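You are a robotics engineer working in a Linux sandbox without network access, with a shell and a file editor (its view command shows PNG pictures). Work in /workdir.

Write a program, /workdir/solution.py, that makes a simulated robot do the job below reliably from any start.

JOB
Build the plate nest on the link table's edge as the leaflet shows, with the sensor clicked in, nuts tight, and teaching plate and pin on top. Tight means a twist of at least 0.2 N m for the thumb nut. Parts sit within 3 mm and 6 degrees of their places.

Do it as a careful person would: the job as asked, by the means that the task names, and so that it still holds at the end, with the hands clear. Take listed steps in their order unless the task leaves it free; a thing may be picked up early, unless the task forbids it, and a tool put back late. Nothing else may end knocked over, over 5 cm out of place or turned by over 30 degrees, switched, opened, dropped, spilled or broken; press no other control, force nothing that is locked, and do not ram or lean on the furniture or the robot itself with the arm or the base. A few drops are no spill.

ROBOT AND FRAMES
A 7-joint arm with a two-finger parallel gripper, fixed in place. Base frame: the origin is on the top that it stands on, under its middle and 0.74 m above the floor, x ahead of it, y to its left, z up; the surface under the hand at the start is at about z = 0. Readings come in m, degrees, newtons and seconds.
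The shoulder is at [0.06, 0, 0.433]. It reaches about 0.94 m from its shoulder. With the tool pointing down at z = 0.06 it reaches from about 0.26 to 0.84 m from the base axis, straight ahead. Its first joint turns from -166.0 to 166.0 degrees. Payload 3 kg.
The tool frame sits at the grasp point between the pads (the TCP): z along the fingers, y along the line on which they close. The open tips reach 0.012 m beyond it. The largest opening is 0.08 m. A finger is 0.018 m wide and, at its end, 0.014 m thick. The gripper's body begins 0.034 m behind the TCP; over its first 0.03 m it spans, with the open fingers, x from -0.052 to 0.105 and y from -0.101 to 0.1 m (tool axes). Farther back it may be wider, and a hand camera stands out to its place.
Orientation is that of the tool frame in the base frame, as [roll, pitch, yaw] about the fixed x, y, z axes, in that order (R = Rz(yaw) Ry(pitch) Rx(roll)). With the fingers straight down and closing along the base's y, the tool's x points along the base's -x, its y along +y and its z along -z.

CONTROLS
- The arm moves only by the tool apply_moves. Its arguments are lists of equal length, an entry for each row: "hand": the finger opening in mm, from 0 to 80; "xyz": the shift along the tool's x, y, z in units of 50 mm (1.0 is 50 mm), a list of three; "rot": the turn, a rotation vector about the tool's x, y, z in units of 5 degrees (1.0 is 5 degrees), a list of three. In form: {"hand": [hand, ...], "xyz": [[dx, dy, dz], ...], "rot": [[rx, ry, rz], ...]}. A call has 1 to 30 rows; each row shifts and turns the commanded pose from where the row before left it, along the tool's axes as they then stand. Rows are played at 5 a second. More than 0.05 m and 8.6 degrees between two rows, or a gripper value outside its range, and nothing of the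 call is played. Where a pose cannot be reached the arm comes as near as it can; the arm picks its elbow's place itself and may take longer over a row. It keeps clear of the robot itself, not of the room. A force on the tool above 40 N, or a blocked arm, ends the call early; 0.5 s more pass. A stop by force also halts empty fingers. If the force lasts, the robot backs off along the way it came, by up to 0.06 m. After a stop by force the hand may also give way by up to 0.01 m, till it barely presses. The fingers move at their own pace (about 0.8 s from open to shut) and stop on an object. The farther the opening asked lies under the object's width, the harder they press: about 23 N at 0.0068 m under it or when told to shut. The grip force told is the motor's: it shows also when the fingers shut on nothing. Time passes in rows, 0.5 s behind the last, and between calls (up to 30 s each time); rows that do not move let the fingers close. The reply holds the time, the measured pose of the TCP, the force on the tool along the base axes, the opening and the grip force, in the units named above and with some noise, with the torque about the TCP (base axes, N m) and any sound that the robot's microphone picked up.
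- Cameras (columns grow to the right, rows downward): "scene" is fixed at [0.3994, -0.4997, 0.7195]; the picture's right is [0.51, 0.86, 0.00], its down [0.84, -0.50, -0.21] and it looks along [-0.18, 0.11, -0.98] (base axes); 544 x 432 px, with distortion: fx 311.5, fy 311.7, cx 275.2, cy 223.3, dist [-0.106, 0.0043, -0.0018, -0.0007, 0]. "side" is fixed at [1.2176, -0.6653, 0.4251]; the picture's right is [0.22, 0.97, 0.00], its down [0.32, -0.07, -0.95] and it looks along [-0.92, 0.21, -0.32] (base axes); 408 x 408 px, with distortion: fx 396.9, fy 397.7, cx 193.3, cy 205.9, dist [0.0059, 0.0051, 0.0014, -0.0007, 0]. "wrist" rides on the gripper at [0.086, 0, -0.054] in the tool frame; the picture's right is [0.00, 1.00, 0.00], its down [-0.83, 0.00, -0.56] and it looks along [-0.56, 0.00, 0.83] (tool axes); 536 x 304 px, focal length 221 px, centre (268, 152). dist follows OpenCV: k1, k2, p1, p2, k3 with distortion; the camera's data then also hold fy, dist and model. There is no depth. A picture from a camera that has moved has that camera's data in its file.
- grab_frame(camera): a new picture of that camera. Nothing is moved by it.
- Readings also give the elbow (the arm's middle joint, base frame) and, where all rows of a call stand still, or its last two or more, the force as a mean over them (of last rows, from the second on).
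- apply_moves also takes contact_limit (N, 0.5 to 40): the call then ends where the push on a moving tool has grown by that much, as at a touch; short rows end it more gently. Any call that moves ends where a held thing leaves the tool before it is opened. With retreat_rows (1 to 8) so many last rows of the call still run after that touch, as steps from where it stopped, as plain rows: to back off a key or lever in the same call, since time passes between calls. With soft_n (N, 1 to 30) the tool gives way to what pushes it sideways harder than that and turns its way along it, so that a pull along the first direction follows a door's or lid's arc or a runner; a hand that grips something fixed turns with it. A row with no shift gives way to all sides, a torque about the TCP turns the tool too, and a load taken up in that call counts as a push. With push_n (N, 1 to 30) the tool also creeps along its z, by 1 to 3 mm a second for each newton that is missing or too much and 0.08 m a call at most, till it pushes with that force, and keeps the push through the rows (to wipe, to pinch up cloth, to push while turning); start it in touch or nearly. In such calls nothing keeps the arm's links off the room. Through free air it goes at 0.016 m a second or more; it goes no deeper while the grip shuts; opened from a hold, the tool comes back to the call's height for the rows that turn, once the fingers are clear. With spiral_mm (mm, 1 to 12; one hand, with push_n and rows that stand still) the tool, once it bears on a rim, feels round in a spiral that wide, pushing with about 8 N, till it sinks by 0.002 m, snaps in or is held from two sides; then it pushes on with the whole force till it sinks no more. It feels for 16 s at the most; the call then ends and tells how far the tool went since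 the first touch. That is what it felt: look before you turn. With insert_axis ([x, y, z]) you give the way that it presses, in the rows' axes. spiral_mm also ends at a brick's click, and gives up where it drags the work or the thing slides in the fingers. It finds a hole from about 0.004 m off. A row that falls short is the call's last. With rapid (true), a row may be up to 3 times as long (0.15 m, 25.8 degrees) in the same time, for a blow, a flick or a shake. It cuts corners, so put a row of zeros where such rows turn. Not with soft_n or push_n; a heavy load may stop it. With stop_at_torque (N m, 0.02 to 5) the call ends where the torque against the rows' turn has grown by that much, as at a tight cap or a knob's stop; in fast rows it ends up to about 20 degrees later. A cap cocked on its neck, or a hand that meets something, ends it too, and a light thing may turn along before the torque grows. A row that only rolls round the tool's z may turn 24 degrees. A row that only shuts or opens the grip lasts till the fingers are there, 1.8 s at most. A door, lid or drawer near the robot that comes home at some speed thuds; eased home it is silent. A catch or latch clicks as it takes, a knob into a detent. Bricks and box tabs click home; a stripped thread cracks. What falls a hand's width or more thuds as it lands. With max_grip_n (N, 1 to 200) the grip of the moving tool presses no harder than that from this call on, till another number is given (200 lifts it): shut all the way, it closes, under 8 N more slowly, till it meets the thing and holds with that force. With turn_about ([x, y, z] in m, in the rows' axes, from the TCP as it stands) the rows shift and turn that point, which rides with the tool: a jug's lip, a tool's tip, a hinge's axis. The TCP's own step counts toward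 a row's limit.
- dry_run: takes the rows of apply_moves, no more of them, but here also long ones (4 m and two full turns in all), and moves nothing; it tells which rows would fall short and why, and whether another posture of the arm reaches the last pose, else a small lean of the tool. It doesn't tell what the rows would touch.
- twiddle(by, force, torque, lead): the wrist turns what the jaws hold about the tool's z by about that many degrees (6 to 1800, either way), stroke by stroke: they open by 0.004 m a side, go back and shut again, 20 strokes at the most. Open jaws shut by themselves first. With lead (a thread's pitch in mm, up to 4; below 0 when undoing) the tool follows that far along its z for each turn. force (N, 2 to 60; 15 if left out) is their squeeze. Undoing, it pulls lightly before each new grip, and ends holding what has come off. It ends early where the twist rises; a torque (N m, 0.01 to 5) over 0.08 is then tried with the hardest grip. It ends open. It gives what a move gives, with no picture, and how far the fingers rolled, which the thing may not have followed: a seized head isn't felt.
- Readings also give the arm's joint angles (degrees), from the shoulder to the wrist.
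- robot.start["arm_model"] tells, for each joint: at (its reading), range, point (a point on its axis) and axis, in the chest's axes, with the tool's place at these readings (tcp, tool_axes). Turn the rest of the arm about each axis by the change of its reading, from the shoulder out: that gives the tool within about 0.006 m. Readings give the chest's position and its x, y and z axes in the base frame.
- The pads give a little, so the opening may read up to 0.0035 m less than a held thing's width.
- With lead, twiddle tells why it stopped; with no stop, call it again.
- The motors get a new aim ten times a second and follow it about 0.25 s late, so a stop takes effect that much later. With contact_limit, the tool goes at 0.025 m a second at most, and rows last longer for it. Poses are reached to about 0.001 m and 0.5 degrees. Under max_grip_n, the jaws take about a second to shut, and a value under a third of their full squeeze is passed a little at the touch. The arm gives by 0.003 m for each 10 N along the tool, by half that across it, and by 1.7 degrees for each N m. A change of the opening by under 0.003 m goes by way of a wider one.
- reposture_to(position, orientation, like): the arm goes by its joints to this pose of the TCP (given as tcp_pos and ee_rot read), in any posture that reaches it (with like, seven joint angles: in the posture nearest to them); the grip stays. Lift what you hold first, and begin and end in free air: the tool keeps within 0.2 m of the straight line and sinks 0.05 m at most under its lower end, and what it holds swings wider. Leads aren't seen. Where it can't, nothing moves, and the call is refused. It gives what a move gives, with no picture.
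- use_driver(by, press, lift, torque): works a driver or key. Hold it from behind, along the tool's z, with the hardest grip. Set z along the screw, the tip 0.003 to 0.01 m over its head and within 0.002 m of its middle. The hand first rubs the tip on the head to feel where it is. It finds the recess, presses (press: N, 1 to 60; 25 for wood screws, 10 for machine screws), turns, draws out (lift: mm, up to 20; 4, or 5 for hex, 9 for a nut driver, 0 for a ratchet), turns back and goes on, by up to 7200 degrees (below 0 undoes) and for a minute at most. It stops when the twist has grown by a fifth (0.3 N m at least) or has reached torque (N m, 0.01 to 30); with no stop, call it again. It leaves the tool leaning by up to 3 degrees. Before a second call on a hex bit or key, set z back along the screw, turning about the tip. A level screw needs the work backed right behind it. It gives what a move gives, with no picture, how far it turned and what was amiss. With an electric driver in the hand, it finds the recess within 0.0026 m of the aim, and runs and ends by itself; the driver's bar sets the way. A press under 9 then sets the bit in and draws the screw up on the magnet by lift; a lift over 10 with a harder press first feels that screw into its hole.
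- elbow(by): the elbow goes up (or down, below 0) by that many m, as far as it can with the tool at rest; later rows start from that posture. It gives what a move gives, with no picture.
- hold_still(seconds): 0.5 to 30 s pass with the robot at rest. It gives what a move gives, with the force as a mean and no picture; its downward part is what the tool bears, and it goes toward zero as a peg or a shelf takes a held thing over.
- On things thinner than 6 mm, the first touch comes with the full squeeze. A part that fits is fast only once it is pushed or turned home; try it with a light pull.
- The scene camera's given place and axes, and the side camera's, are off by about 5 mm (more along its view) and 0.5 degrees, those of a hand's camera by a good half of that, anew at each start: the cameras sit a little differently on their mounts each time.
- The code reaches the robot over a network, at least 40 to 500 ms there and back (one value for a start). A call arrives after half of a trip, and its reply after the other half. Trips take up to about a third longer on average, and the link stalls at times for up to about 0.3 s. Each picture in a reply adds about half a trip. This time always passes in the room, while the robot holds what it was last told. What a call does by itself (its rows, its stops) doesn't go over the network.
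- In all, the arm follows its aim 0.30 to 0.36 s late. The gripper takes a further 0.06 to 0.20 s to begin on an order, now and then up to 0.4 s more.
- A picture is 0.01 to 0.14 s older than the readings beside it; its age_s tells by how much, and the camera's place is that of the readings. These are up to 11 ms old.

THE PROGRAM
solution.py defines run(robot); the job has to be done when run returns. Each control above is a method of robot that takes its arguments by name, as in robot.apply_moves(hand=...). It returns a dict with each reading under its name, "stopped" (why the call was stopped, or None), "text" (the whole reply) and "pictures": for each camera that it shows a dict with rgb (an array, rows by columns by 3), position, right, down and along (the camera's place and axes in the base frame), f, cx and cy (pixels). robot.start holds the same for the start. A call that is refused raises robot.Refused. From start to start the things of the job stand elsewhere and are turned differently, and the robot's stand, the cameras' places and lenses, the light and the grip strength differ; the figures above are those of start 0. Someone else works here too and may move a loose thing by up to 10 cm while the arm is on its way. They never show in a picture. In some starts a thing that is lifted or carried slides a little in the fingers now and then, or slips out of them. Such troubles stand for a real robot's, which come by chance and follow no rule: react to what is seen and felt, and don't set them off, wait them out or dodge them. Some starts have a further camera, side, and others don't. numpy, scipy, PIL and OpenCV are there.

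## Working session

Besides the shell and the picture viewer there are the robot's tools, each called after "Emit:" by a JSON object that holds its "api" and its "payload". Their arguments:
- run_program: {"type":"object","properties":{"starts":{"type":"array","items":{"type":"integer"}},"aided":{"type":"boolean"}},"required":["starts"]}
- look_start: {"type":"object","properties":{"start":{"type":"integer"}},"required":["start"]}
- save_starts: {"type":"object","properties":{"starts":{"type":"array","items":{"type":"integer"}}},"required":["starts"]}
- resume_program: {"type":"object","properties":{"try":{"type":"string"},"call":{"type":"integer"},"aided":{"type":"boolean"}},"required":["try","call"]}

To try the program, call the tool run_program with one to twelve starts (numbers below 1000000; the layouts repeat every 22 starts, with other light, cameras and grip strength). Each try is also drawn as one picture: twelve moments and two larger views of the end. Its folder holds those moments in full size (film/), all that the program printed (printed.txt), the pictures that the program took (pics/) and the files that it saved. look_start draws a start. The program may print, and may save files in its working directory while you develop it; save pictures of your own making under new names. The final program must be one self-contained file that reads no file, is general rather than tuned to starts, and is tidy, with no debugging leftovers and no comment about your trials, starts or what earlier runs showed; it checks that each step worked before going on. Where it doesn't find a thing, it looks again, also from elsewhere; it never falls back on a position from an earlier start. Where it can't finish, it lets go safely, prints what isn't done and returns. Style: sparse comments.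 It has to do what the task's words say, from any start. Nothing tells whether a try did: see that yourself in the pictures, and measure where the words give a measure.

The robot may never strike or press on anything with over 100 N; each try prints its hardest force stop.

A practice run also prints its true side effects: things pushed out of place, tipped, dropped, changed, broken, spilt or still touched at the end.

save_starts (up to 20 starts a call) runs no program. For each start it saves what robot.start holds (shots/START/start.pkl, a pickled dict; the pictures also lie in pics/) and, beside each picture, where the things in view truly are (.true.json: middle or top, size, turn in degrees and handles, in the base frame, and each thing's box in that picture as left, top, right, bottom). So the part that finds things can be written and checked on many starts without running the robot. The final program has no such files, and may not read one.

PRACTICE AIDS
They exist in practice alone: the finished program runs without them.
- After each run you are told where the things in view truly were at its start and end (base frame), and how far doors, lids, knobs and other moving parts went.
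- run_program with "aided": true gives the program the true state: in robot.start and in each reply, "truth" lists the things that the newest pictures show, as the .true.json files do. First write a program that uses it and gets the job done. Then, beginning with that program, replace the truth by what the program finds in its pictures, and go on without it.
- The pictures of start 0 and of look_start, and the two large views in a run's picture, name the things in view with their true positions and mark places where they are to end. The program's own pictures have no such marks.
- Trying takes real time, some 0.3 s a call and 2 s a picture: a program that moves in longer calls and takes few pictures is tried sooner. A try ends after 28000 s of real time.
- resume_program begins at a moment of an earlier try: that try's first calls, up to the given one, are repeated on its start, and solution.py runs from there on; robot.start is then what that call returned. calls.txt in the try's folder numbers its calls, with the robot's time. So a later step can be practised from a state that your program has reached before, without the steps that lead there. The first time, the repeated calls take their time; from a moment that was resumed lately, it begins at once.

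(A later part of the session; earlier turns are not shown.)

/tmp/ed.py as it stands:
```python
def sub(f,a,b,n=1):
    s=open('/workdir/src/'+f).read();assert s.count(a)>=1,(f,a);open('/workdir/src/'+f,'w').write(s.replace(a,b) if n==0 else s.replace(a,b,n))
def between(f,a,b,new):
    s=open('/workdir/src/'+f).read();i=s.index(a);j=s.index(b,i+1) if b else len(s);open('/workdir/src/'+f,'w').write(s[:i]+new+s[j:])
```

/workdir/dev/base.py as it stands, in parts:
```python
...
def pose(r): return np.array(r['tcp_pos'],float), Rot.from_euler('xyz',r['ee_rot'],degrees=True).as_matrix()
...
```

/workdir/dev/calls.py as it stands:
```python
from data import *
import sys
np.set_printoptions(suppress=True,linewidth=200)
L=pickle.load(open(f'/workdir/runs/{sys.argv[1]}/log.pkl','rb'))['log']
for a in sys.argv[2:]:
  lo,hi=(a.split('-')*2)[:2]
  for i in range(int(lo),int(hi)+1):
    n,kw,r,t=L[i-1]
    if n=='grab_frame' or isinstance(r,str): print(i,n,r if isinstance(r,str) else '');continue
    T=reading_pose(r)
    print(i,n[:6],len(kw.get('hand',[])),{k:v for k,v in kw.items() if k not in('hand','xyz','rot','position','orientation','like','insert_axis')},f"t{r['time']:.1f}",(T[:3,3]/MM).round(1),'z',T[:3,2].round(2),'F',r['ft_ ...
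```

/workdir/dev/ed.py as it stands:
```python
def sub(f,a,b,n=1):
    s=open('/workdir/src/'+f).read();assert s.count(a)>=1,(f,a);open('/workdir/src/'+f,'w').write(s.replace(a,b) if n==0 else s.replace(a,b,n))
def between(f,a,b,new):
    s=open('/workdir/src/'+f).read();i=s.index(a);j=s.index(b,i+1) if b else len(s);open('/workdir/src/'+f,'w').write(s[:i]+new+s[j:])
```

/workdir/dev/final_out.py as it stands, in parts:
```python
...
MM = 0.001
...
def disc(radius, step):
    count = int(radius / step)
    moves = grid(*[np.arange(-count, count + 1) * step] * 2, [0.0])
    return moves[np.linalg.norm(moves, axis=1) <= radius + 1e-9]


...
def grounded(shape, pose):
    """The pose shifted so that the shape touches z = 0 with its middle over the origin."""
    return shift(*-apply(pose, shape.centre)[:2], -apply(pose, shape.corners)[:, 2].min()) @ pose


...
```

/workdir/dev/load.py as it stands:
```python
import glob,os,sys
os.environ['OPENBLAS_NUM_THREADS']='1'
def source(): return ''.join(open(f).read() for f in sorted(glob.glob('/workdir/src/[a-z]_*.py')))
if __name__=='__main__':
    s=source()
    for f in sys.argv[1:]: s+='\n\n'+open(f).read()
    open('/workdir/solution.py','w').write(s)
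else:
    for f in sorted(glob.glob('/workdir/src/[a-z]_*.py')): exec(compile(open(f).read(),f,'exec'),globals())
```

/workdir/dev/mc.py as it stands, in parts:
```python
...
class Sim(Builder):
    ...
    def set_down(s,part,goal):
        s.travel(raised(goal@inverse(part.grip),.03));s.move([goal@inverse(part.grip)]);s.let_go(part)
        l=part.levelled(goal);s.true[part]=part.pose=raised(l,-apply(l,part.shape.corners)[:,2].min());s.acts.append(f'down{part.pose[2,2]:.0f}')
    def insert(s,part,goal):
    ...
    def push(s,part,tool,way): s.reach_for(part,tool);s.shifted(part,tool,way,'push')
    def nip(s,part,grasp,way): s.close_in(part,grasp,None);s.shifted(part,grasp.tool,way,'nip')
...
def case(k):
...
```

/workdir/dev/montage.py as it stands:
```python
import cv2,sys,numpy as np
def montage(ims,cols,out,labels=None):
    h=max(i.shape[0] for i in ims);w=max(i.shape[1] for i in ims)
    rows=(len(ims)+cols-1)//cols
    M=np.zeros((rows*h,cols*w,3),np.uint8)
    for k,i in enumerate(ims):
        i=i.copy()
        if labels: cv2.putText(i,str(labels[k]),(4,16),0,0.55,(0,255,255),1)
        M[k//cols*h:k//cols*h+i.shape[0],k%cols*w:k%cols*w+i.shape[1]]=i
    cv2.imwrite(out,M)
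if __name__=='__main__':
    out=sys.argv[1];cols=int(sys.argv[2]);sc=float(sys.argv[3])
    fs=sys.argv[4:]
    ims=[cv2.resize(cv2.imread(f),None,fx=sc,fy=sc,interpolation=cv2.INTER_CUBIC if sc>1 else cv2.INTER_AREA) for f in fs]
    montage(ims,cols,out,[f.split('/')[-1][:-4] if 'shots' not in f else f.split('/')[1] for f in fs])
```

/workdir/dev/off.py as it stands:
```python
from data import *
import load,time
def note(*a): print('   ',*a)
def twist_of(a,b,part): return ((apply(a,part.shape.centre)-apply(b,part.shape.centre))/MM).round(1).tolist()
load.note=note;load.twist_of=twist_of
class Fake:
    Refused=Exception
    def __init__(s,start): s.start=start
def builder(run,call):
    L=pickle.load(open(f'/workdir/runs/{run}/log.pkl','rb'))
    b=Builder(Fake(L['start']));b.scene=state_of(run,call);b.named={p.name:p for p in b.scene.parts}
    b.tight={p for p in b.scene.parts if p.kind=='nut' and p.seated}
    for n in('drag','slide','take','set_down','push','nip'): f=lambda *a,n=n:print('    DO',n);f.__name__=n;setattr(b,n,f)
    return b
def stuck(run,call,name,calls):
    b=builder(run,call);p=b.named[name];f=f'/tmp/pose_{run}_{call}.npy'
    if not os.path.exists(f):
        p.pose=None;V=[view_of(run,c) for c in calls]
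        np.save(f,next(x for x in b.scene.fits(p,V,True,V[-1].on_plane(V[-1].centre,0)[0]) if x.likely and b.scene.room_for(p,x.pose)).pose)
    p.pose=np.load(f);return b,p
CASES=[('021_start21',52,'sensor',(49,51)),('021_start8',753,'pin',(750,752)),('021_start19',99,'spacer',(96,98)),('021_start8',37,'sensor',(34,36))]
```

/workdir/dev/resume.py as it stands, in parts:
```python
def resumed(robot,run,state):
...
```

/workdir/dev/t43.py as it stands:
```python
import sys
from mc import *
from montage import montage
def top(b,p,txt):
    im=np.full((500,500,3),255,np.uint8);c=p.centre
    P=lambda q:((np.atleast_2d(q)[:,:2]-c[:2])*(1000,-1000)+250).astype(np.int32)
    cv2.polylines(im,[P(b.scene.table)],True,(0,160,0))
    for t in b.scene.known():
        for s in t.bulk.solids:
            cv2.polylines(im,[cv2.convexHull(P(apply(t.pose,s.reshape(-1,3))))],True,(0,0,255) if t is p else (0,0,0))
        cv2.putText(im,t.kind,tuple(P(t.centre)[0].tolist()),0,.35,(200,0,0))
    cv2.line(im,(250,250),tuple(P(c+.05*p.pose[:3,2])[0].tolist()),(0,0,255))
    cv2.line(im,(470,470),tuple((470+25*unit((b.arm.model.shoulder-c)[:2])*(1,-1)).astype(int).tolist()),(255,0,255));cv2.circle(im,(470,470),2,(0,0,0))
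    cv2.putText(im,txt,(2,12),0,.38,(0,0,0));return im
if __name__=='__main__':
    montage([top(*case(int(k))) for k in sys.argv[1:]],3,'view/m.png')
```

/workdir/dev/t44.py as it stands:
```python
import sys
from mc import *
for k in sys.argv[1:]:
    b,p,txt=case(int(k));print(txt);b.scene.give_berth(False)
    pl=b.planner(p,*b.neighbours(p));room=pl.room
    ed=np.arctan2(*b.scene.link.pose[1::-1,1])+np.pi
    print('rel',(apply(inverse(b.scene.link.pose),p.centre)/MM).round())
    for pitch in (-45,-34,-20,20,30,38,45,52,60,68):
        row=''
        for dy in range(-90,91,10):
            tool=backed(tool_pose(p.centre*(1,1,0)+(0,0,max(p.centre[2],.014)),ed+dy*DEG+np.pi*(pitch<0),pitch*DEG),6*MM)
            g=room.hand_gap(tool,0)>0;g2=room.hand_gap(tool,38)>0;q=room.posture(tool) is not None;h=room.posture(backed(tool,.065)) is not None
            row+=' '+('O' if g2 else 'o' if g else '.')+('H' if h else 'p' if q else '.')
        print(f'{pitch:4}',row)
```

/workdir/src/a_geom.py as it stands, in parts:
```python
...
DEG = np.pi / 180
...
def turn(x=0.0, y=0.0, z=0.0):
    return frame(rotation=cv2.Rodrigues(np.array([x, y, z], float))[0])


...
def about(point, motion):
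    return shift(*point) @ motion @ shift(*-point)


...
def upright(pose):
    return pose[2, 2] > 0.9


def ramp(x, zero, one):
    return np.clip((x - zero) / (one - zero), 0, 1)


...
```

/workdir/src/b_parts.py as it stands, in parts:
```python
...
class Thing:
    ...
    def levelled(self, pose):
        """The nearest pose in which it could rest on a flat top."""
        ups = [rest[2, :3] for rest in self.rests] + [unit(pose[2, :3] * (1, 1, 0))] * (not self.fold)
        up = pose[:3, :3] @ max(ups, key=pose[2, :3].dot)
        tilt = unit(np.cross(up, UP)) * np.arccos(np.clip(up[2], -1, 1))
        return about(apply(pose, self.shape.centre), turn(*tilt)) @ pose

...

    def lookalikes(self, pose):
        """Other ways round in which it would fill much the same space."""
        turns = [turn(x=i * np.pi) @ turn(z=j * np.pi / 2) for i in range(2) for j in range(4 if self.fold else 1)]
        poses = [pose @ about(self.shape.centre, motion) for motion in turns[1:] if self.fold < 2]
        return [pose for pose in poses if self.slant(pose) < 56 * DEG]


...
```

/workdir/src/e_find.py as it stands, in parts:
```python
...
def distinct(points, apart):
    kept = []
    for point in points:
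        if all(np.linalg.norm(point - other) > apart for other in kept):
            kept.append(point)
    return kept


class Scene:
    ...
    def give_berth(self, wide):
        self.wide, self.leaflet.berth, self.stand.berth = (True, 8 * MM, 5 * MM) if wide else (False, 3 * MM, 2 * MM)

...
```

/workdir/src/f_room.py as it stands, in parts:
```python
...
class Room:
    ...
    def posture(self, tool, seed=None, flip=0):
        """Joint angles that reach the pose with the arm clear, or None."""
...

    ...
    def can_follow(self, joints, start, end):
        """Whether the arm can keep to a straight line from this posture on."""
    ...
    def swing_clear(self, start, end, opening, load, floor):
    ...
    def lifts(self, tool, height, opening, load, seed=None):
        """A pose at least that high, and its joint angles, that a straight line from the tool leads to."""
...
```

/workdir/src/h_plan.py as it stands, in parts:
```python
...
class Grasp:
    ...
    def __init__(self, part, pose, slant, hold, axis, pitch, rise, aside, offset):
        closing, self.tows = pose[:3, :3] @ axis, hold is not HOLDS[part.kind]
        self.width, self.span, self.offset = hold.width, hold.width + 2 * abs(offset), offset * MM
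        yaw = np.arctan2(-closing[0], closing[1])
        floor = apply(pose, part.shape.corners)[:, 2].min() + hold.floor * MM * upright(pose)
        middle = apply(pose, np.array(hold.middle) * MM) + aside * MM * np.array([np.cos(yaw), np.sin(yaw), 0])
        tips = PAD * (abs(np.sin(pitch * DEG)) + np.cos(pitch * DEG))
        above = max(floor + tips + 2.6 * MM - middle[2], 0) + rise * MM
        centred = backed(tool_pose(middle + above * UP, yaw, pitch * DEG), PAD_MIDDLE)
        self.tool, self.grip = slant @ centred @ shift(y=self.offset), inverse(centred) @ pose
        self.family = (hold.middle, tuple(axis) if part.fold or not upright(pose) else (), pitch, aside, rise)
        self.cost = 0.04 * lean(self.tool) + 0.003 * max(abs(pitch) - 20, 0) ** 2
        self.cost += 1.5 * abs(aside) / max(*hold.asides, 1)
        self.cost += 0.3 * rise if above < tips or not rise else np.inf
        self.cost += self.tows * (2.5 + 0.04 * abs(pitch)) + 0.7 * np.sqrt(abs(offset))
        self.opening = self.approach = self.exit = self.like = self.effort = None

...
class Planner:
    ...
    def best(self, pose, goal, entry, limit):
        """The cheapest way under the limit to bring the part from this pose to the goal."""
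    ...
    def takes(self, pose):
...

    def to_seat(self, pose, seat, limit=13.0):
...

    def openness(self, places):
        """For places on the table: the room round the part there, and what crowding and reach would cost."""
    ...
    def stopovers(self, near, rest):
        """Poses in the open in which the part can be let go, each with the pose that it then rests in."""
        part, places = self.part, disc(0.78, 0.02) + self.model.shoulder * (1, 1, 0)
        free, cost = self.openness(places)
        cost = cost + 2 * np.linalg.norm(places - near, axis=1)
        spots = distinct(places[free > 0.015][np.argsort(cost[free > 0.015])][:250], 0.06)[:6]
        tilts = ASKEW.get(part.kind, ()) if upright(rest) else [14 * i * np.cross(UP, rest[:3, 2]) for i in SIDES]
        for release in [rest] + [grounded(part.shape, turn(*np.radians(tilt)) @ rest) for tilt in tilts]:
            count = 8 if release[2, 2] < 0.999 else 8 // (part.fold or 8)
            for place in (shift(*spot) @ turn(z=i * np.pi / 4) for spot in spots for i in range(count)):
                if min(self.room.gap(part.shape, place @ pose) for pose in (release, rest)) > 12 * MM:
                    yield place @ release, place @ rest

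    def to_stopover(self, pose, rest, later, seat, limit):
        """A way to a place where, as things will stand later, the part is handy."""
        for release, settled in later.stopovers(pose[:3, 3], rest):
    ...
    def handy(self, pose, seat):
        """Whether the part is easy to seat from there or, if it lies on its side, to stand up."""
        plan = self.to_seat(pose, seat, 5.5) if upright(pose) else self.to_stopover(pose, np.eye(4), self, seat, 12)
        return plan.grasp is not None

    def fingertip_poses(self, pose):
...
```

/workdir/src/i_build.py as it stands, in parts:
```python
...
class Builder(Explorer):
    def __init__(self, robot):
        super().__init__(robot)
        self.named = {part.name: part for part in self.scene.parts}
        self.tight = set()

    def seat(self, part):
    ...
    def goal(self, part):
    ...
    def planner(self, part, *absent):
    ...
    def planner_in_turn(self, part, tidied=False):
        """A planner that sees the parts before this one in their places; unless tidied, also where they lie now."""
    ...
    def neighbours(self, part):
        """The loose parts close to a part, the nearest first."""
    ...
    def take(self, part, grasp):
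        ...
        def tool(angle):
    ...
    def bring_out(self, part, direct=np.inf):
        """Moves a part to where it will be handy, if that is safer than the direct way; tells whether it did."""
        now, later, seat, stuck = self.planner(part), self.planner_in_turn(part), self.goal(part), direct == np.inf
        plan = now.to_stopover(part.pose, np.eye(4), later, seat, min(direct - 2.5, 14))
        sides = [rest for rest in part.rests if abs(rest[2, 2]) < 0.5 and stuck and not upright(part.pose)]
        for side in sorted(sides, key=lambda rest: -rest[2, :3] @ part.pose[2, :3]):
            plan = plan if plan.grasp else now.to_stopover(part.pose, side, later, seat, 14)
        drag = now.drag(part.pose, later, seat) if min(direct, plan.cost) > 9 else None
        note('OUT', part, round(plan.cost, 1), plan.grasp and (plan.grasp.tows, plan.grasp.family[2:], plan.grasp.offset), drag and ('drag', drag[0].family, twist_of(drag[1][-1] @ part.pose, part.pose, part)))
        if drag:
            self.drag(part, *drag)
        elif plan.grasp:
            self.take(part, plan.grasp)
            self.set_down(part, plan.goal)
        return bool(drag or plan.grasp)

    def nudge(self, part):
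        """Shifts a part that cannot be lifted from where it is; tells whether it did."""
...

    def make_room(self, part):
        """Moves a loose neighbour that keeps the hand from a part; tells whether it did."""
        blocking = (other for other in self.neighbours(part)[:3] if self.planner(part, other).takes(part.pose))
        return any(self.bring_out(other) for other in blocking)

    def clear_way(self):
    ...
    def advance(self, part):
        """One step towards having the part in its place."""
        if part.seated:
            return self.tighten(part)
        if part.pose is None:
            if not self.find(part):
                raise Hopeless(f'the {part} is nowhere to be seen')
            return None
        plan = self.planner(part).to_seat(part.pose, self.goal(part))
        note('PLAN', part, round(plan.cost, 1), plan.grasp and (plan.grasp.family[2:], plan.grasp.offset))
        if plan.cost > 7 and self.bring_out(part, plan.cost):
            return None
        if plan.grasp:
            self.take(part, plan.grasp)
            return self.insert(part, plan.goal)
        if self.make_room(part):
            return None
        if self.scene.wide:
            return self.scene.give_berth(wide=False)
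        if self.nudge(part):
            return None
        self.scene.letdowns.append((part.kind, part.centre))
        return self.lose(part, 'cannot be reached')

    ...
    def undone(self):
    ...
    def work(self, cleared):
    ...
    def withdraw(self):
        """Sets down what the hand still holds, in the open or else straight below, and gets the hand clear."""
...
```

```bash
cd /workdir && sed -i 's/pose\[1::-1,1\])+np.pi/pose[1::-1,1])/' dev/t44.py && python3 dev/t44.py 1005 1023
```

```text
1005 030_start144 154 nut up0 table [602. -25.] gap11
rel [  7. -58.  12.]
 -45  .H .H .H .H .H .H .H .H .H .H .. .. .. .. .. .. .. .. ..
 -34  .H .H .H .H .H .H .H .H .H OH .. .. .. .. .. .. .. .. ..
 -20  .H .H .H .H .H .H .H .H .H .. .. .. .. .. .. .. .. .. ..
  20  .H .H .H .H .H .H .H .H .H .H .H .H .H .H .H .H .H .H .H
  30  .H .H .H .H .H .H .H .H .H OH .H .H .H .H .H .H .H .H .H
  38  .H .H .H .H .H .H .H .H OH OH OH .H .H .H .H .H .H .H .H
  45  .H .H .H .H .H .H .H .H OH OH OH OH .H .H .H .H .H .H .H
  52  .H .H .H .p .p .p .p .H .H .H .H .H .H .H .H .H .H .H .H
  60  .H .. .. .. .. .. .p .p .p .H .H .H .H .H .H .H .H .H .H
  68  .. .. .. .. .. .. .. .. .p .p .H .H .H .H .H .H .H .H .H
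1023 030_start141 270 guide up1 table [617. -47.] gap6
rel [ 30. -53.  21.]
 -45  .H .H .H .H .H .H .H .H .H .H .. .. .. .. .. .. .. .. ..
 -34  .H .H .H .H .H .H .H .H .H .p .. .. .. .. .. .. .. .. ..
 -20  .H .H .H .H .H .H .H .H .H .. .. .. .. .. .. .. .. .H .H
  20  .H .H .H .H .H .H .H .H .H .H .H .H .H .H .H .H .H .H .H
  30  .H .H .H .H .H .H .H .H .H OH .H .H .H .H .H .H .H .H .H
  38  .H .H .H .H .H .H .H .H .H OH OH .H .H .H .H .H .H .H .H
  45  .H .H .H .H .H .H .H .H .H OH OH OH .H .H .H .H .H .H .H
  52  .H .. .p .p .p .p .p .p OH OH OH OH oH .H .H .H .H .H .H
  60  .. .. .. .. .. .. .. .p .p .H .H .H .H .H .H .H .H .H .H
  68  .. .. .. .. .. .. .. .. .. .p .H .H .H .H .H .H .H .H .H
```

```bash
cd /workdir && cat > dev/t44.py <<'E'
import sys
from mc import *
for k in sys.argv[1:]:
    b,p,txt=case(int(k));print(txt);b.scene.give_berth(False)
    later=b.planner_in_turn(p)
    for ab in ([],b.neighbours(p)):
        pl=b.planner(p,*ab)
        n=pl.nip(p.pose,pl);u=pl.push(p.pose,pl)
        print(ab,pl.takes(p.pose),n and (n[0].family[2:],n[1]),u and u[1])
E
python3 dev/t44.py 1005 1023
```

```text
1005 030_start144 154 nut up0 table [602. -25.] gap11
[] False None None
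[second black guide, first black guide, pin] False ((30, np.float64(0.0), 0), array([0.0625, 0.0625, 0.    ])) [ 0.06136364 -0.02045455  0.        ]
1023 030_start141 270 guide up1 table [617. -47.] gap6
[] False None None
[pin, third black guide] False ((30, np.float64(-6.128151754249811), 0), array([0.0625, 0.075 , 0.    ])) [ 0.05   -0.0125  0.    ]
```

```bash
cd /workdir && python3 - <<'E'
exec(open('/workdir/dev/ed.py').read())
sub('a_geom.py',"    return pose[2, 2] > 0.9\n","    return pose[2, 2] > 0.9\n\n\ndef upside_down(pose):\n    return pose[2, 2] < -0.7\n")
sub('b_parts.py',"    def lookalikes(self, pose):\n",'''    def sides(self, pose):
        """The poses in which it rests on a side, the nearest first."""
        return sorted((rest for rest in self.rests if abs(rest[2, 2]) < 0.5), key=lambda rest: -rest[2, :3] @ pose[2, :3])

    def lookalikes(self, pose):
''')
sub('b_parts.py','''        return sorted((rest for rest in self.rests if abs(rest[2, 2]) < 0.5), key=lambda rest: -rest[2, :3] @ pose[2, :3])
''','''        sides = [rest for rest in self.rests if abs(rest[2, 2]) < 0.5]
        return sorted(sides, key=lambda side: -side[2, :3] @ pose[2, :3])
''')
sub('h_plan.py','''        """Whether the part is easy to seat from there or, if it lies on its side, to stand up."""
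        plan = self.to_seat(pose, seat, 5.5) if upright(pose) else self.to_stopover(pose, np.eye(4), self, seat, 12)
        return plan.grasp is not None
''','''        """Whether the part is easy to seat from there or, if it has fallen, to turn by a quarter towards upright."""
        if upright(pose):
            return self.to_seat(pose, seat, 5.5).grasp is not None
        rests = self.part.sides(pose) if upside_down(pose) else [np.eye(4)]
        return any(self.to_stopover(pose, rest, self, seat, 12).grasp for rest in rests)
''')
sub('i_build.py','''        now, later, seat, stuck = self.planner(part), self.planner_in_turn(part), self.goal(part), direct == np.inf
''','''        now, later, seat = self.planner(part), self.planner_in_turn(part), self.goal(part)
''')
sub('i_build.py','''        sides = [rest for rest in part.rests if abs(rest[2, 2]) < 0.5 and stuck and not upright(part.pose)]
        for side in sorted(sides, key=lambda rest: -rest[2, :3] @ part.pose[2, :3]):
            plan = plan if plan.grasp else now.to_stopover(part.pose, side, later, seat, 14)
''','''        if direct == np.inf and not upright(part.pose):
            for rest in part.sides(part.pose) + list(filter(upside_down, part.rests)) * bool(upside_down(part.pose)):
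                plan = plan if plan.grasp else now.to_stopover(part.pose, rest, later, seat, 14)
''')
sub('i_build.py','''    def make_room(self, part):
        """Moves a loose neighbour that keeps the hand from a part; tells whether it did."""
        blocking = (other for other in self.neighbours(part)[:3] if self.planner(part, other).takes(part.pose))
        return any(self.bring_out(other) for other in blocking)
''','''    def make_room(self, part, any_one=False):
        """Moves the loose neighbour that keeps the hand from a part, or any one; tells whether it did."""
        for other in [other for other in self.neighbours(part) if (part, other) not in self.parted][:3]:
            if (any_one or self.planner(part, other).takes(part.pose)) and self.bring_out(other):
                self.parted.add((part, other))
                return True
        return False
''')
sub('i_build.py',"        self.tight = set()\n","        self.tight, self.parted = set(), set()\n")
sub('i_build.py','''        if self.nudge(part):
            return None
''','''        if self.nudge(part) or self.make_room(part, any_one=True):
            return None
''')
s=open('dev/mc.py').read()
s=s.replace("l=part.levelled(goal);","l=part.levelled(goal@about(part.shape.centre,turn(x=-58*DEG)) if part.kind=='spacer' and .4<goal[2,2]<.6 else goal);")
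open('dev/mc.py','w').write(s)
E
timeout 500 python3 dev/mc.py list 32 1005 1023 1025
(nohup python3 dev/mc.py 42 600 > /tmp/mc_a.txt 2>&1 &) ; (nohup python3 dev/mc.py 1055 1600 > /tmp/mc_b.txt 2>&1 &)
cat > dev/x_151.py <<'E'
def run(robot):
    b=resumed(robot,'036_start151',277)
    try: b.work(True)
    except Hopeless as e: print('Stop',e)
    b.withdraw();print(b.undone())
E
python3 dev/load.py dev/resume.py dev/x_151.py dev/rec.py
```

```text
ok 32 036_start155 18 sensor up-1 table [285. 344.] gap14 136 s take down-1 take ~ ~ ~ ~ ~ down-0 take IN
ok 1005 030_start144 154 nut up0 table [602. -25.] gap11 11 s take* down1 nip take down-0 take IN
ok 1023 030_start141 270 guide up1 table [617. -47.] gap6 8 s take* down1 nip take* down1 nip take IN
ok 1025 036_start150 48 spacer up0 table [ 659. -215.] gap12 3 s take down0 take down1 take IN
```

Emit:
{"api": "resume_program", "payload": {"try": "036_start151", "call": 277}}

```text
start 151: the program ran to its end; ended at 837 s after 113 calls; force stops 0; side effects: none; picture: runs/037_start151/film.png
truly, at the start (base frame, m): height spacer middle [0.502, -0.606, 0.009], turned 55.0 degrees; nest deck middle [0.253, -0.627, 0.005], turned 27.0 degrees; corner guide middle [0.339, -0.212, 0.022], turned 170.0 degrees; corner guide middle [0.226, -0.21, 0.022], turned -107.0 degrees; corner guide middle [0.421, -0.591, 0.022], turned 156.0 degrees; corner guide middle [0.46, -0.339, 0.022], turned -75.0 degrees; teaching plate middle [0.266, -0.105, 0.015], turned 88.0 degrees; teaching pin middle [0.475, -0.27, 0.025], turned 19.0 degrees; plate sensor middle [0.328, -0.263, 0.018], turned 93.0 degrees; thumb nut middle [0.465, -0.494, 0.009], turned -45.0 degrees; thumb nut middle [0.53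, -0.186, 0.009], turned 178.0 degrees; leaflet middle [0.013, -0.457, 0.133], turned 94.0 degrees
truly, at the end (base frame, m): height spacer middle [0.35, -0.4, 0.061], turned -89.0 degrees; nest deck middle [0.35, -0.4, 0.075], turned -90.0 degrees; corner guide middle [0.39, -0.338, 0.089], turned 0.0 degrees; corner guide middle [0.31, -0.461, 0.089], turned -180.0 degrees; corner guide middle [0.391, -0.461, 0.089], turned -90.0 degrees; corner guide middle [0.309, -0.338, 0.089], turned 90.0 degrees; teaching plate middle [0.349, -0.399, 0.116], turned 90.0 degrees; teaching pin middle [0.349, -0.399, 0.136], turned 21.0 degrees; plate sensor middle [0.35, -0.4, 0.063], turned 124.0 degrees; thumb nut middle [0.35, -0.43, 0.088], turned -107.0 degrees; thumb nut middle [0.35, -0.37, 0.088], turned 148.0 degrees; leaflet middle [0.013, -0.457, 0.133], turned 94.0 degrees; parts holder middle [0.43, -0.1, 0.01], turned 90.0 degrees
Trying again: the second black guide lies another way round.
Trying again: the pin is not where it was.
[]
cpu 30 real 814 calls 113
```

```bash
cd /workdir && sed -e 's/np.float64//g' runs/037*/notes.txt | cut -c1-170 | grep -E "pin|TROUBLE|OUT|other way"; echo; grep -B8 -A8 TROUBLE runs/036_start145/notes.txt | sed -e 's/np.float64//g'| cut -c1-170; echo; grep -B4 -A6 TROUBLE runs/036_start147/notes.txt | sed -e 's/np.float64//g'| cut -c1-170; grep -c . /tmp/mc_a.txt /tmp/mc_b.txt; grep -hv "^ok" /tmp/mc_a.txt /tmp/mc_b.txt
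```

```text
[5] OUT second black guide 8.2 (False, (-34, 11, 0), 0.0) None
[33] other way e0.60 c0.89 px995 at [ 537.6 -385.3   10.7] up-0.00
[33] TROUBLE the second black guide lies another way round
[89] PLAN pin 0.6 ((0, 0, 0), 0.0)
[92] hover pin e0.11 c0.41 px142 at [ 473.1 -269.4    0. ] up1.00 1 [-3.  -2.2  0. ]
[92] TROUBLE the pin is not where it was
[92] pin None
[95] pin e0.37 c0.58 px228 at [ 476.1 -270.1   -0. ] up1.00
[97] pin e0.40 c0.60 px328 at [ 475.9 -270.     0. ] up1.00
[97] PLAN pin 0.6 ((0, 0, 0), 0.0)
[100] hover pin e0.34 c0.47 px142 at [ 475.9 -270.3    0. ] up1.00 1 [-0.  -0.3  0. ]
[102] at pin e0.51 c0.47 px417 at [ 4.759e+02 -2.704e+02  2.000e-01] up1.00 [-0.  -0.1  0.2] arm [-1.5  0.9  0. ]
[112] seat pin e0.42 c0.45 px86 at [ 350.1 -399.6  110.9] up1.00 [-0.1  0.5 -0.9] 0.7 proud e0.29 [0.1 0.8 2.1]

[296] grip  e0.45 [-0.3, 0.1, 0.3, -0.4, 0.7, -0.1] e0.43 [-0.7, 0.1, 0.8, -0.3, 0.5, -0.6] e0.49 [-0.9, 0.1, 0.6, -0.4, 0.1, -0.5]
[296] base deck e0.71 c0.05 px1176 at [ 299.9 -349.4   68.9] up1.00 [ 0.   0.5 -0.9]
[298] STOP apply_moves stopped in row 4: it sank and bears again, or is held from two sides; the commanded pose is now the measured one
[298] press [0.4 0.4 0.2] []
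[301] seat third black guide e0.43 c0.95 px340 at [ 340.1 -411.1   67.2] up1.00 [-0.   0.3 -0.7] 1.2 proud e0.24 [0.2 0.4 2.8]
[301] PLAN plate 2.5 ((20, 0, 0), 0.0)
[305] hover plate e0.58 c0.97 px767 at [222.4 -99.8  -0. ] up1.00 1 [-0.3 -0.5 -0. ]
[306] STOP apply_moves stopped in row 3: the force on the tool changed by as much as was asked; the commanded pose now lies on the row's line, as far along as the 
[306] TROUBLE the plate could not be got at
[310] plate e0.76 c0.96 px540 at [ 222.6 -100.7   -2.3] up1.00
[312] plate e0.67 c0.98 px1004 at [ 222.6 -100.4   -0. ] up1.00
[312] PLAN plate 2.6 ((-20, 0, 0), 0.0)
[315] hover plate e0.54 c0.97 px1084 at [222.  -99.9  -0. ] up1.00 1 [-0.6  0.5 -0. ]
[317] at plate e0.50 c0.99 px2524 at [ 222.1 -100.    -0.3] up1.00 [ 0.  -0.1 -0.3] arm [-1.4  2.2 -0.7]
[318] gap 27.1 23.7
[324] grip  e0.56 [0.1, 0.2, -0.2, -0.2, -0.8, 0.0] e0.38 [-0.1, 0.7, 1.5, -0.2, -0.6, -0.1] e0.56 [0.1, 0.2, -0.2, -0.2, -0.9, 0.0]
[324] base deck e0.56 c0.00 px559 at [ 300.3 -349.6   69.2] up1.00 [ 0.5  0.3 -0.6]

[266] base deck e0.74 c0.42 px1052 at [ 566.7 -141.    69.8] up1.00 [1.1 0.5 0.1]
[268] press [-0.7 -1.5 -1.1] []
[271] seat second black guide e0.67 c0.97 px324 at [550.6 -69.7  67.4] up1.00 [ 0.2 -0.1 -0.3] 0.8 proud e0.68 [ 0.4 -0.1 -0.5]
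[271] PLAN third black guide 1.2 ((-5, 0, 0), 0.0)
[271] TROUBLE there is no free way for the arm
[271] PLAN third black guide 1.2 ((5, 0, 0), 0.0)
[276] hover third black guide e0.59 c0.96 px393 at [283.  116.2   0. ] up1.00 1 [ 1.9 -0.9 -0. ]
[278] at third black guide e0.55 c0.98 px947 at [283.2 116.4  -0.4] up1.00 [ 0.2  0.2 -0.4] arm [-0.5 -1.   0.1]
[279] gap 21.7 42.6
[285] grip  e0.40 [-0.1, -0.1, 0.3, 0.0, 0.1, 0.2] e0.39 [-0.4, -0.1, 0.4, 0.1, -0.4, 0.4] e0.40 [-1.4, -0.1, 0.8, -0.1, -0.1, 0.2]
[285] base deck e0.58 c0.00 px997 at [ 566.4 -141.3   69.5] up1.00 [ 0.8  0.1 -0.3]
/tmp/mc_a.txt:56
/tmp/mc_b.txt:0
FAIL 58 036_start145 255 guide up0 tabletop [ 213. -308.] gap0 5 s nip ~ [the  cannot be reached.]
FAIL 63 030_start154 311 guide up0 table [ 264. -374.] gap2 5 s [the  cannot be reached.]
FAIL 66 036_start156 82 nut up-1 table [643. -97.] gap8 16 s take* down1 [the  cannot be reached.]
```

```bash
cd /workdir && pkill -f "mc.py 1055"; (nohup python3 dev/mc.py 1056 1600 > /tmp/mc_b.txt 2>&1 &); python3 dev/t43.py 58 63 66 1055; timeout 150 python3 -u dev/mc.py show 1055 | sed -e 's/np.float64//g' | head -12; python3 dev/calls.py 036_start145 303-308 | cut -c1-200; cat > dev/t45.py <<'E'
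from off import *
run='036_start147'
L=pickle.load(open(f'/workdir/runs/{run}/log.pkl','rb'))
b=builder(run,271);b.arm.take(L['log'][269][2],rebase=True)
p=b.named['third black guide']
g=b.planner(p).to_seat(p.pose,b.goal(p)).grasp;h=g.tool@g.approach[0]
room=b.room();print(np.degrees(room.posture(h)).round(),np.degrees(room.posture(g.tool)).round())
for z in (0,.12,.15,.19,.24,.29,.34,.38):
    a=room.lifts(b.arm.pose,z,36,None,b.arm.joints);c=room.lifts(h,z,36,None,g.like)
    print(z,a and np.degrees(a[1]).round(),c and np.degrees(c[1]).round(),c and room.can_follow(c[1],c[0],h),a and c and room.swing_clear(a[1],c[1],36,None,.07))
E
python3 dev/t45.py
```

```text
    PLAN sensor inf None
303 repost 0 {} t644.7 [ 291.8 -153.3  149.6] z [-0.21  0.27 -0.94] F [-0.8, -0.3, 0.1] T [0.0, -0.01, -0.02] gap 41.6  
304 apply_ 5 {} t646.6 [ 235.9 -117.5   84.7] z [-0.21  0.27 -0.94] F [0.8, 0.0, -0.6] T [0.01, 0.01, 0.03] gap 41.6  
305 grab_frame 
306 apply_ 3 {'contact_limit': 6} t651.2 [ 218.5 -100.4   22.9] z [-0.21  0.27 -0.94] F [0.0, 0.2, -0.4] T [0.0, 0.0, 0.01] gap 41.6  stopped in row 3: the force on the tool changed by as much a
307 apply_ 2 {} t652.5 [ 223.9 -107.    45.5] z [-0.21  0.27 -0.94] F [0.8, -0.1, -0.4] T [-0.01, 0.0, -0.04] gap 41.6  
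308 apply_ 3 {} t654.1 [ 287.2 -146.   118.6] z [-0.21  0.27 -0.94] F [0.1, 0.2, 0.4] T [0.01, 0.02, 0.01] gap 79.4  
[  14.   22.   10.  172.    2.  -10. -143.] [  22.   40.    1.  165.   -6.  -22. -136.]
0 [ -7.  23.  -0. 138.  67.  16.  63.] [  14.   22.   10.  172.    2.  -10. -143.] True False
0.12 [ -7.  23.  -0. 138.  67.  16.  63.] [  37.   14.    5.  168.   71.    3. -193.] False True
0.15 [ -8.  22.  -0. 138.  66.  17.  64.] [  30.    7.    0.  167.   20.   10. -154.] False True
0.19 [ -8.  16.  -0. 142.  56.  19.  74.] [  27.    1.    0.  162.   10.   21. -146.] False True
0.24 [-10.   7.  -1. 144.  44.  23.  85.] [  26.   -8.    0.  161.    7.   31. -144.] False True
0.29 [-11.  -0.  -1. 145.  35.  29.  94.] [  26.  -17.    0.  160.    5.   41. -142.] False True
0.34 [-12.  -7.  -1. 144.  29.  35. 100.] [  26.  -23.    0.  157.    4.   50. -142.] False True
0.38 [-13. -11.  -1. 142.  25.  41. 104.] [  25.  -52.    0.  169.    4.   67. -141.] False True
```

View /workdir/view/m.png

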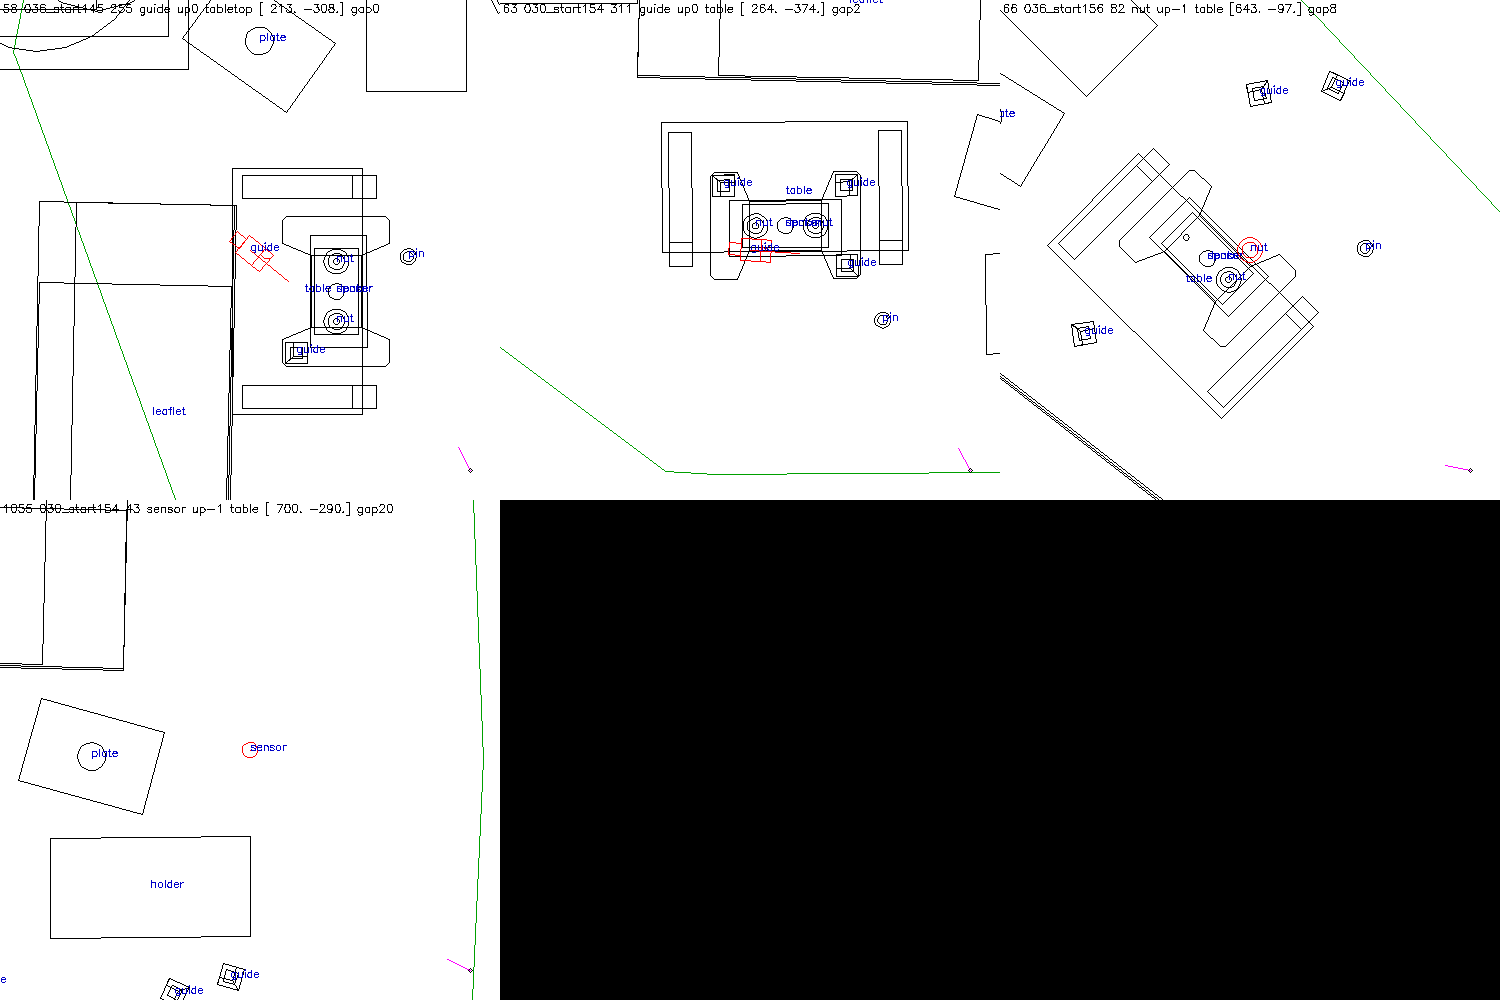

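```bash
cd /workdir && python3 - <<'E'
exec(open('/workdir/dev/ed.py').read())
sub('h_plan.py',"tuple(axis) if part.fold or not upright(pose) else ()","tuple(axis) if part.fold or abs(pose[2, 2]) < 0.9 else ()")
E
pkill -f mc.py; grep -c . /tmp/mc_a.txt /tmp/mc_b.txt; grep -hv "^ok" /tmp/mc_a.txt /tmp/mc_b.txt; tail -qn1 /tmp/mc_a.txt /tmp/mc_b.txt; (timeout 280 python3 -u dev/mc.py show 1055 | sed -e 's/np.float64//g' | head -12 & timeout 280 python3 -m cProfile -s cumtime dev/mc.py list 32 | head -30; wait)
```

```text
/tmp/mc_a.txt:91
/tmp/mc_b.txt:45
FAIL 58 036_start145 255 guide up0 tabletop [ 213. -308.] gap0 5 s nip ~ [the  cannot be reached.]
FAIL 63 030_start154 311 guide up0 table [ 264. -374.] gap2 5 s [the  cannot be reached.]
FAIL 66 036_start156 82 nut up-1 table [643. -97.] gap8 16 s take* down1 [the  cannot be reached.]
FAIL 1057 036_start153 237 guide up0 table [503. 324.] gap3 5 s take* down1 [the  cannot be reached.]
FAIL 1080 036_start148 67 nut up-1 table [ 327. -499.] gap8 6 s [the  cannot be reached.]
ok 132 036_start153 166 guide up-1 table [319. 245.] gap20 11 s take down0 take ~ ~ ~ ~ ~ IN
ok 1100 030_start154 185 guide up1 table [ 638. -520.] gap16 0 s take IN
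ok 32 036_start155 18 sensor up-1 table [285. 344.] gap14 34 s take down-1 take ~ ~ ~ ~ ~ down-0 take IN
         28421208 function calls (28353681 primitive calls) in 35.055 seconds

   Ordered by: cumulative time

   ncalls  tottime  percall  cumtime  percall filename:lineno(function)
    389/1    0.003    0.000   35.056   35.056 {built-in method builtins.exec}
        1    0.000    0.000   35.056   35.056 mc.py:1(<module>)
        1    0.000    0.000   34.383   34.383 mc.py:69(one)
        1    0.000    0.000   33.632   33.632 i_build.py:518(work)
        3    0.010    0.003   33.632   11.211 i_build.py:445(advance)
        2    0.000    0.000   31.485   15.742 i_build.py:398(bring_out)
     18/5    0.006    0.000   31.274    6.255 h_plan.py:232(to_stopover)
      436    0.288    0.001   31.261    0.072 h_plan.py:182(best)
 1999/455    0.001    0.000   25.315    0.056 {built-in method builtins.any}
     15/7    0.000    0.000   25.314    3.616 h_plan.py:240(handy)
    26/14    0.000    0.000   25.314    1.808 h_plan.py:245(<genexpr>)
     4820    0.021    0.000   18.492    0.004 h_plan.py:117(taking)
     4820    0.022    0.000   11.907    0.002 h_plan.py:102(reaching)
    17541    0.562    0.000   11.187    0.001 h_plan.py:176(best_leaving)
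153751/107381    0.213    0.000   10.627    0.000 {built-in method builtins.min}
     1619    0.077    0.000    8.368    0.005 h_plan.py:126(way_in)
17880/13023    0.018    0.000    8.355    0.001 {built-in method builtins.all}
    74229    0.209    0.000    8.295    0.000 f_room.py:32(hand_gap)
   113391    2.068    0.000    7.716    0.000 f_room.py:21(gap)
     7620    0.011    0.000    7.587    0.001 f_room.py:46(posture)
   438525    0.169    0.000    6.665    0.000 h_plan.py:180(<genexpr>)
     1619    0.033    0.000    6.557    0.004 h_plan.py:147(way_out)
   420984    0.679    0.000    6.496    0.000 h_plan.py:163(leaving)
     7607    0.100    0.000    6.187    0.001 c_arm.py:62(reach)
    PLAN sensor inf None
```

```bash
cd /workdir && cat > dev/t44.py <<'E'
import sys
from mc import *
b,p,txt=case(1055);print(txt)
now,later,seat=b.planner(p),b.planner_in_turn(p),b.goal(p)
side=p.sides(p.pose)[0]
for k,(release,settled) in enumerate(later.stopovers(p.pose[:3,3],side)):
    t=time.time();plan=now.best(p.pose,release,0,14)
    if plan.grasp or k%8==0: print(k,(release[:3,3]/MM).round(),release[2,2].round(2),round(plan.cost,1),plan.grasp and plan.grasp.family[2:],plan.grasp and (later.to_seat(settled,seat).cost,later.to_stopover(settled,np.eye(4),later,seat,20).cost),round(time.time()-t,1),flush=True)
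E
timeout 250 python3 dev/t44.py | sed -e 's/np.float64//g'
```

```text
1055 030_start154 43 sensor up-1 table [ 700. -290.] gap20
0 [ 663. -200.    8.] 0.0 inf None None 0.6
8 [ 683. -120.    8.] 0.0 inf None None 0.0
16 [683. -40.   8.] 0.0 inf None None 0.0
24 [ 683. -280.    8.] 0.0 inf None None 0.0
32 [ 723. -180.    8.] 0.0 inf None None 0.0
40 [703.  20.   8.] 0.0 inf None None 0.0
48 [ 663. -200.    8.] 0.24 inf None None 0.0
56 [ 683. -120.    8.] 0.24 inf None None 0.0
64 [683. -40.   8.] 0.24 inf None None 0.0
72 [ 683. -280.    8.] 0.24 inf None None 0.0
80 [ 723. -180.    8.] 0.24 inf None None 0.0
88 [703.  20.   8.] 0.24 inf None None 0.0
96 [ 663. -200.   16.] -0.24 inf None None 0.0
98 [ 680. -217.   16.] -0.24 4.1 (-28, 3, 0) (inf, inf) 0.7
99 [ 692. -212.   16.] -0.24 5.8 (45, -3, 0) (inf, inf) 0.6
100 [ 697. -200.   16.] -0.24 7.5 (45, -6, 0) (inf, inf) 0.6
104 [ 683. -120.   16.] -0.24 inf None None 0.0
106 [ 700. -137.   16.] -0.24 4.9 (-28, 3, 0) (inf, inf) 0.4
112 [683. -40.  16.] -0.24 inf None None 0.0
120 [ 683. -280.   16.] -0.24 inf None None 0.0
121 [ 688. -292.   16.] -0.24 4.1 (-28, 3, 0) ((7.798351079495889), inf) 1.2
128 [ 723. -180.   16.] -0.24 inf None None 0.0
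129 [ 728. -192.   16.] -0.24 4.3 (-28, 3, 0) (inf, inf) 0.4
130 [ 740. -197.   16.] -0.24 5.8 (45, -3, 0) (inf, inf) 0.5
136 [703.  20.  16.] -0.24 inf None None 0.0
142 [720.  37.  16.] -0.24 3.9 (-28, 3, 0) (inf, inf) 0.3
```

```bash
cd /workdir && python3 - <<'E'
exec(open('/workdir/dev/ed.py').read())
sub('h_plan.py','''        part, places = self.part, disc(0.78, 0.02) + self.model.shoulder * (1, 1, 0)
        free, cost = self.openness(places)
        cost = cost + 2 * np.linalg.norm(places - near, axis=1)
''','''        part, offsets = self.part, disc(0.78, 0.02)
        places = offsets + self.model.shoulder * (1, 1, 0)
        free, cost = self.openness(places)
        cost = cost + 2 * np.linalg.norm(places - near, axis=1)
        if not upright(rest):
            cost += 10 * np.maximum(np.abs(np.linalg.norm(offsets, axis=1) - 0.5) - 0.05, 0)
''')
sub('h_plan.py','''        for release in [rest] + [grounded(part.shape, turn(*np.radians(tilt)) @ rest) for tilt in tilts]:
            count = 8 if release[2, 2] < 0.999 else 8 // (part.fold or 8)
''','''        tilted = [grounded(part.shape, turn(*np.radians(tilt)) @ rest) for tilt in tilts if not upside_down(rest)]
        for release in [rest] + tilted:
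            count = 8 if abs(release[2, 2]) < 0.999 else 8 // (part.fold or 8)
''')
sub('h_plan.py','''        if upright(pose):
            return self.to_seat(pose, seat, 5.5).grasp is not None
        rests = self.part.sides(pose) if upside_down(pose) else [np.eye(4)]
''','''        if self.to_seat(pose, seat, 5.5 if upright(pose) else 7).grasp:
            return True
        rests = [] if upright(pose) else self.part.sides(pose) if upside_down(pose) else [np.eye(4)]
''')
E
timeout 280 python3 -u dev/mc.py list 1055 32 10 18 1031 1050;  python3 dev/t43.py 1057 1080
(nohup python3 dev/mc.py 133 600 > /tmp/mc_a.txt 2>&1 &) ; (nohup python3 dev/mc.py 1101 1600 > /tmp/mc_b.txt 2>&1 &); cp -r src bak/src_038; python3 dev/load.py dev/rec.py
```

```text
ok 1055 030_start154 43 sensor up-1 table [ 700. -290.] gap20 15 s take down-0 take IN
FAIL 32 036_start155 18 sensor up-1 table [285. 344.] gap14 108 s take* down1 take* down1 take* down1 take* down1 nip take* down1 [the  cannot be reached.]
ok 10 036_start151 80 nut up-1 table [ 500. -184.] gap7 10 s take down-0 take IN
ok 18 036_start155 255 guide up-1 table [314. 287.] gap20 6 s take down-0 take IN
ok 1031 036_start155 33 sensor up-1 tabletop [307. 430.] gap0 136 s take* down1 nip take* down1 take* down1 take down0 take IN
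```

View /workdir/view/m.png

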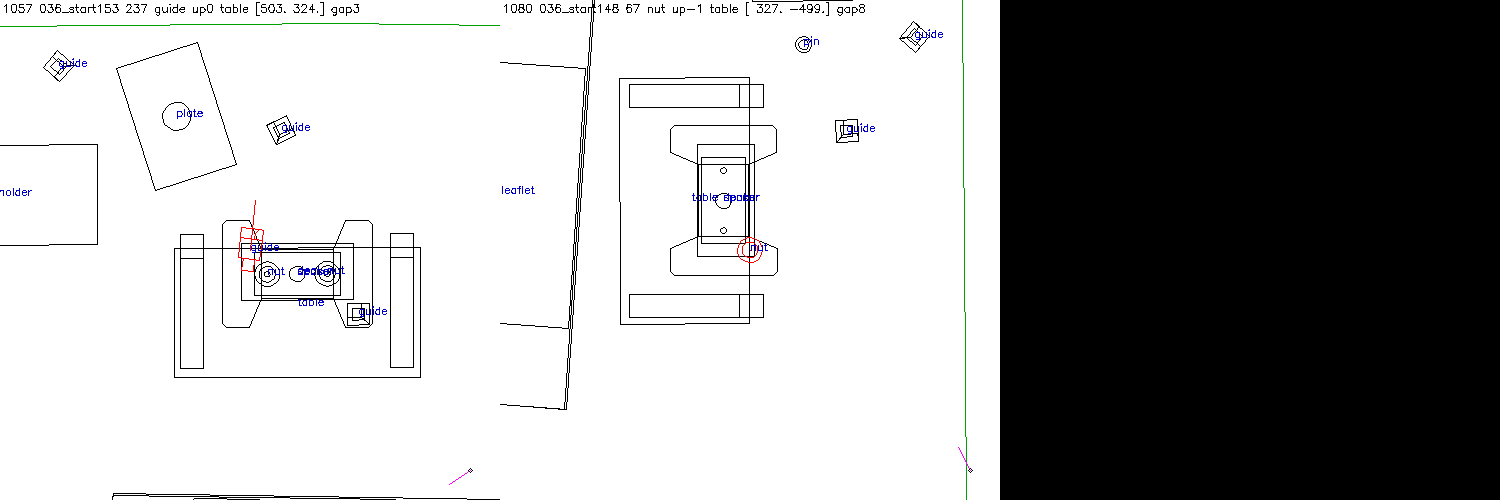

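```bash
cd /workdir && sed -i 's/case(1055)/case(1031)/' dev/t44.py && timeout 250 python3 dev/t44.py | sed -e 's/np.float64//g'
```

```text
1031 036_start155 33 sensor up-1 tabletop [307. 430.] gap0
0 [-237.  380.    8.] 0.0 inf None None 0.9
8 [-297.  420.    8.] 0.0 inf None None 0.0
16 [-277.  320.    8.] 0.0 inf None None 0.0
24 [-337.  360.    8.] 0.0 inf None None 0.0
32 [-337.  280.    8.] 0.0 inf None None 0.0
40 [143. 520.   8.] 0.0 inf None None 0.0
48 [-237.  380.    8.] 0.24 inf None None 0.0
56 [-297.  420.    8.] 0.24 inf None None 0.0
64 [-277.  320.    8.] 0.24 inf None None 0.0
72 [-337.  360.    8.] 0.24 inf None None 0.0
80 [-337.  280.    8.] 0.24 inf None None 0.0
88 [143. 520.   8.] 0.24 inf None None 0.0
96 [-237.  380.   16.] -0.24 inf None None 0.0
104 [-297.  420.   16.] -0.24 inf None None 0.0
112 [-277.  320.   16.] -0.24 inf None None 0.0
120 [-337.  360.   16.] -0.24 inf None None 0.0
128 [-337.  280.   16.] -0.24 inf None None 0.0
136 [143. 520.  16.] -0.24 inf None None 0.0
```

```bash
cd /workdir && pkill -f mc.py; python3 - <<'E'
exec(open('/workdir/dev/ed.py').read())
sub('h_plan.py','''        if not upright(rest):
            cost += 10 * np.maximum(np.abs(np.linalg.norm(offsets, axis=1) - 0.5) - 0.05, 0)
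        spots = distinct(places[free > 0.015][np.argsort(cost[free > 0.015])][:250], 0.06)[:6]
''','''        off_mid_reach = np.maximum(np.abs(np.linalg.norm(offsets, axis=1) - 0.5) - 0.05, 0)
        orders = [np.argsort((cost + weight * off_mid_reach)[free > 0.015])[:250] for weight in (0, 10)]
        spots = distinct([spot for order in orders for spot in distinct(places[free > 0.015][order], 0.06)[:6]], 0.06)
''')
E
timeout 280 python3 -u dev/mc.py list 1055 32 10 18 1031 1050
(nohup python3 dev/mc.py 133 600 > /tmp/mc_a.txt 2>&1 &) ; (nohup python3 dev/mc.py 1101 1600 > /tmp/mc_b.txt 2>&1 &); rm -r bak/src_038; cp -r src bak/src_038; python3 dev/load.py dev/rec.py
```

```text
ok 1055 030_start154 43 sensor up-1 table [ 700. -290.] gap20 18 s take down-0 take IN
ok 32 036_start155 18 sensor up-1 table [285. 344.] gap14 24 s take down-1 take ~ ~ ~ ~ ~ down-0 take IN
ok 10 036_start151 80 nut up-1 table [ 500. -184.] gap7 11 s take down-0 take IN
ok 18 036_start155 255 guide up-1 table [314. 287.] gap20 15 s take down-0 take down1 take IN
ok 1031 036_start155 33 sensor up-1 tabletop [307. 430.] gap0 13 s take ~ ~ ~ ~ ~ down0 take IN
ok 1050 030_start142 265 guide up-1 table [611.  95.] gap20 8 s take down0 take ~ ~ ~ ~ ~ IN
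```

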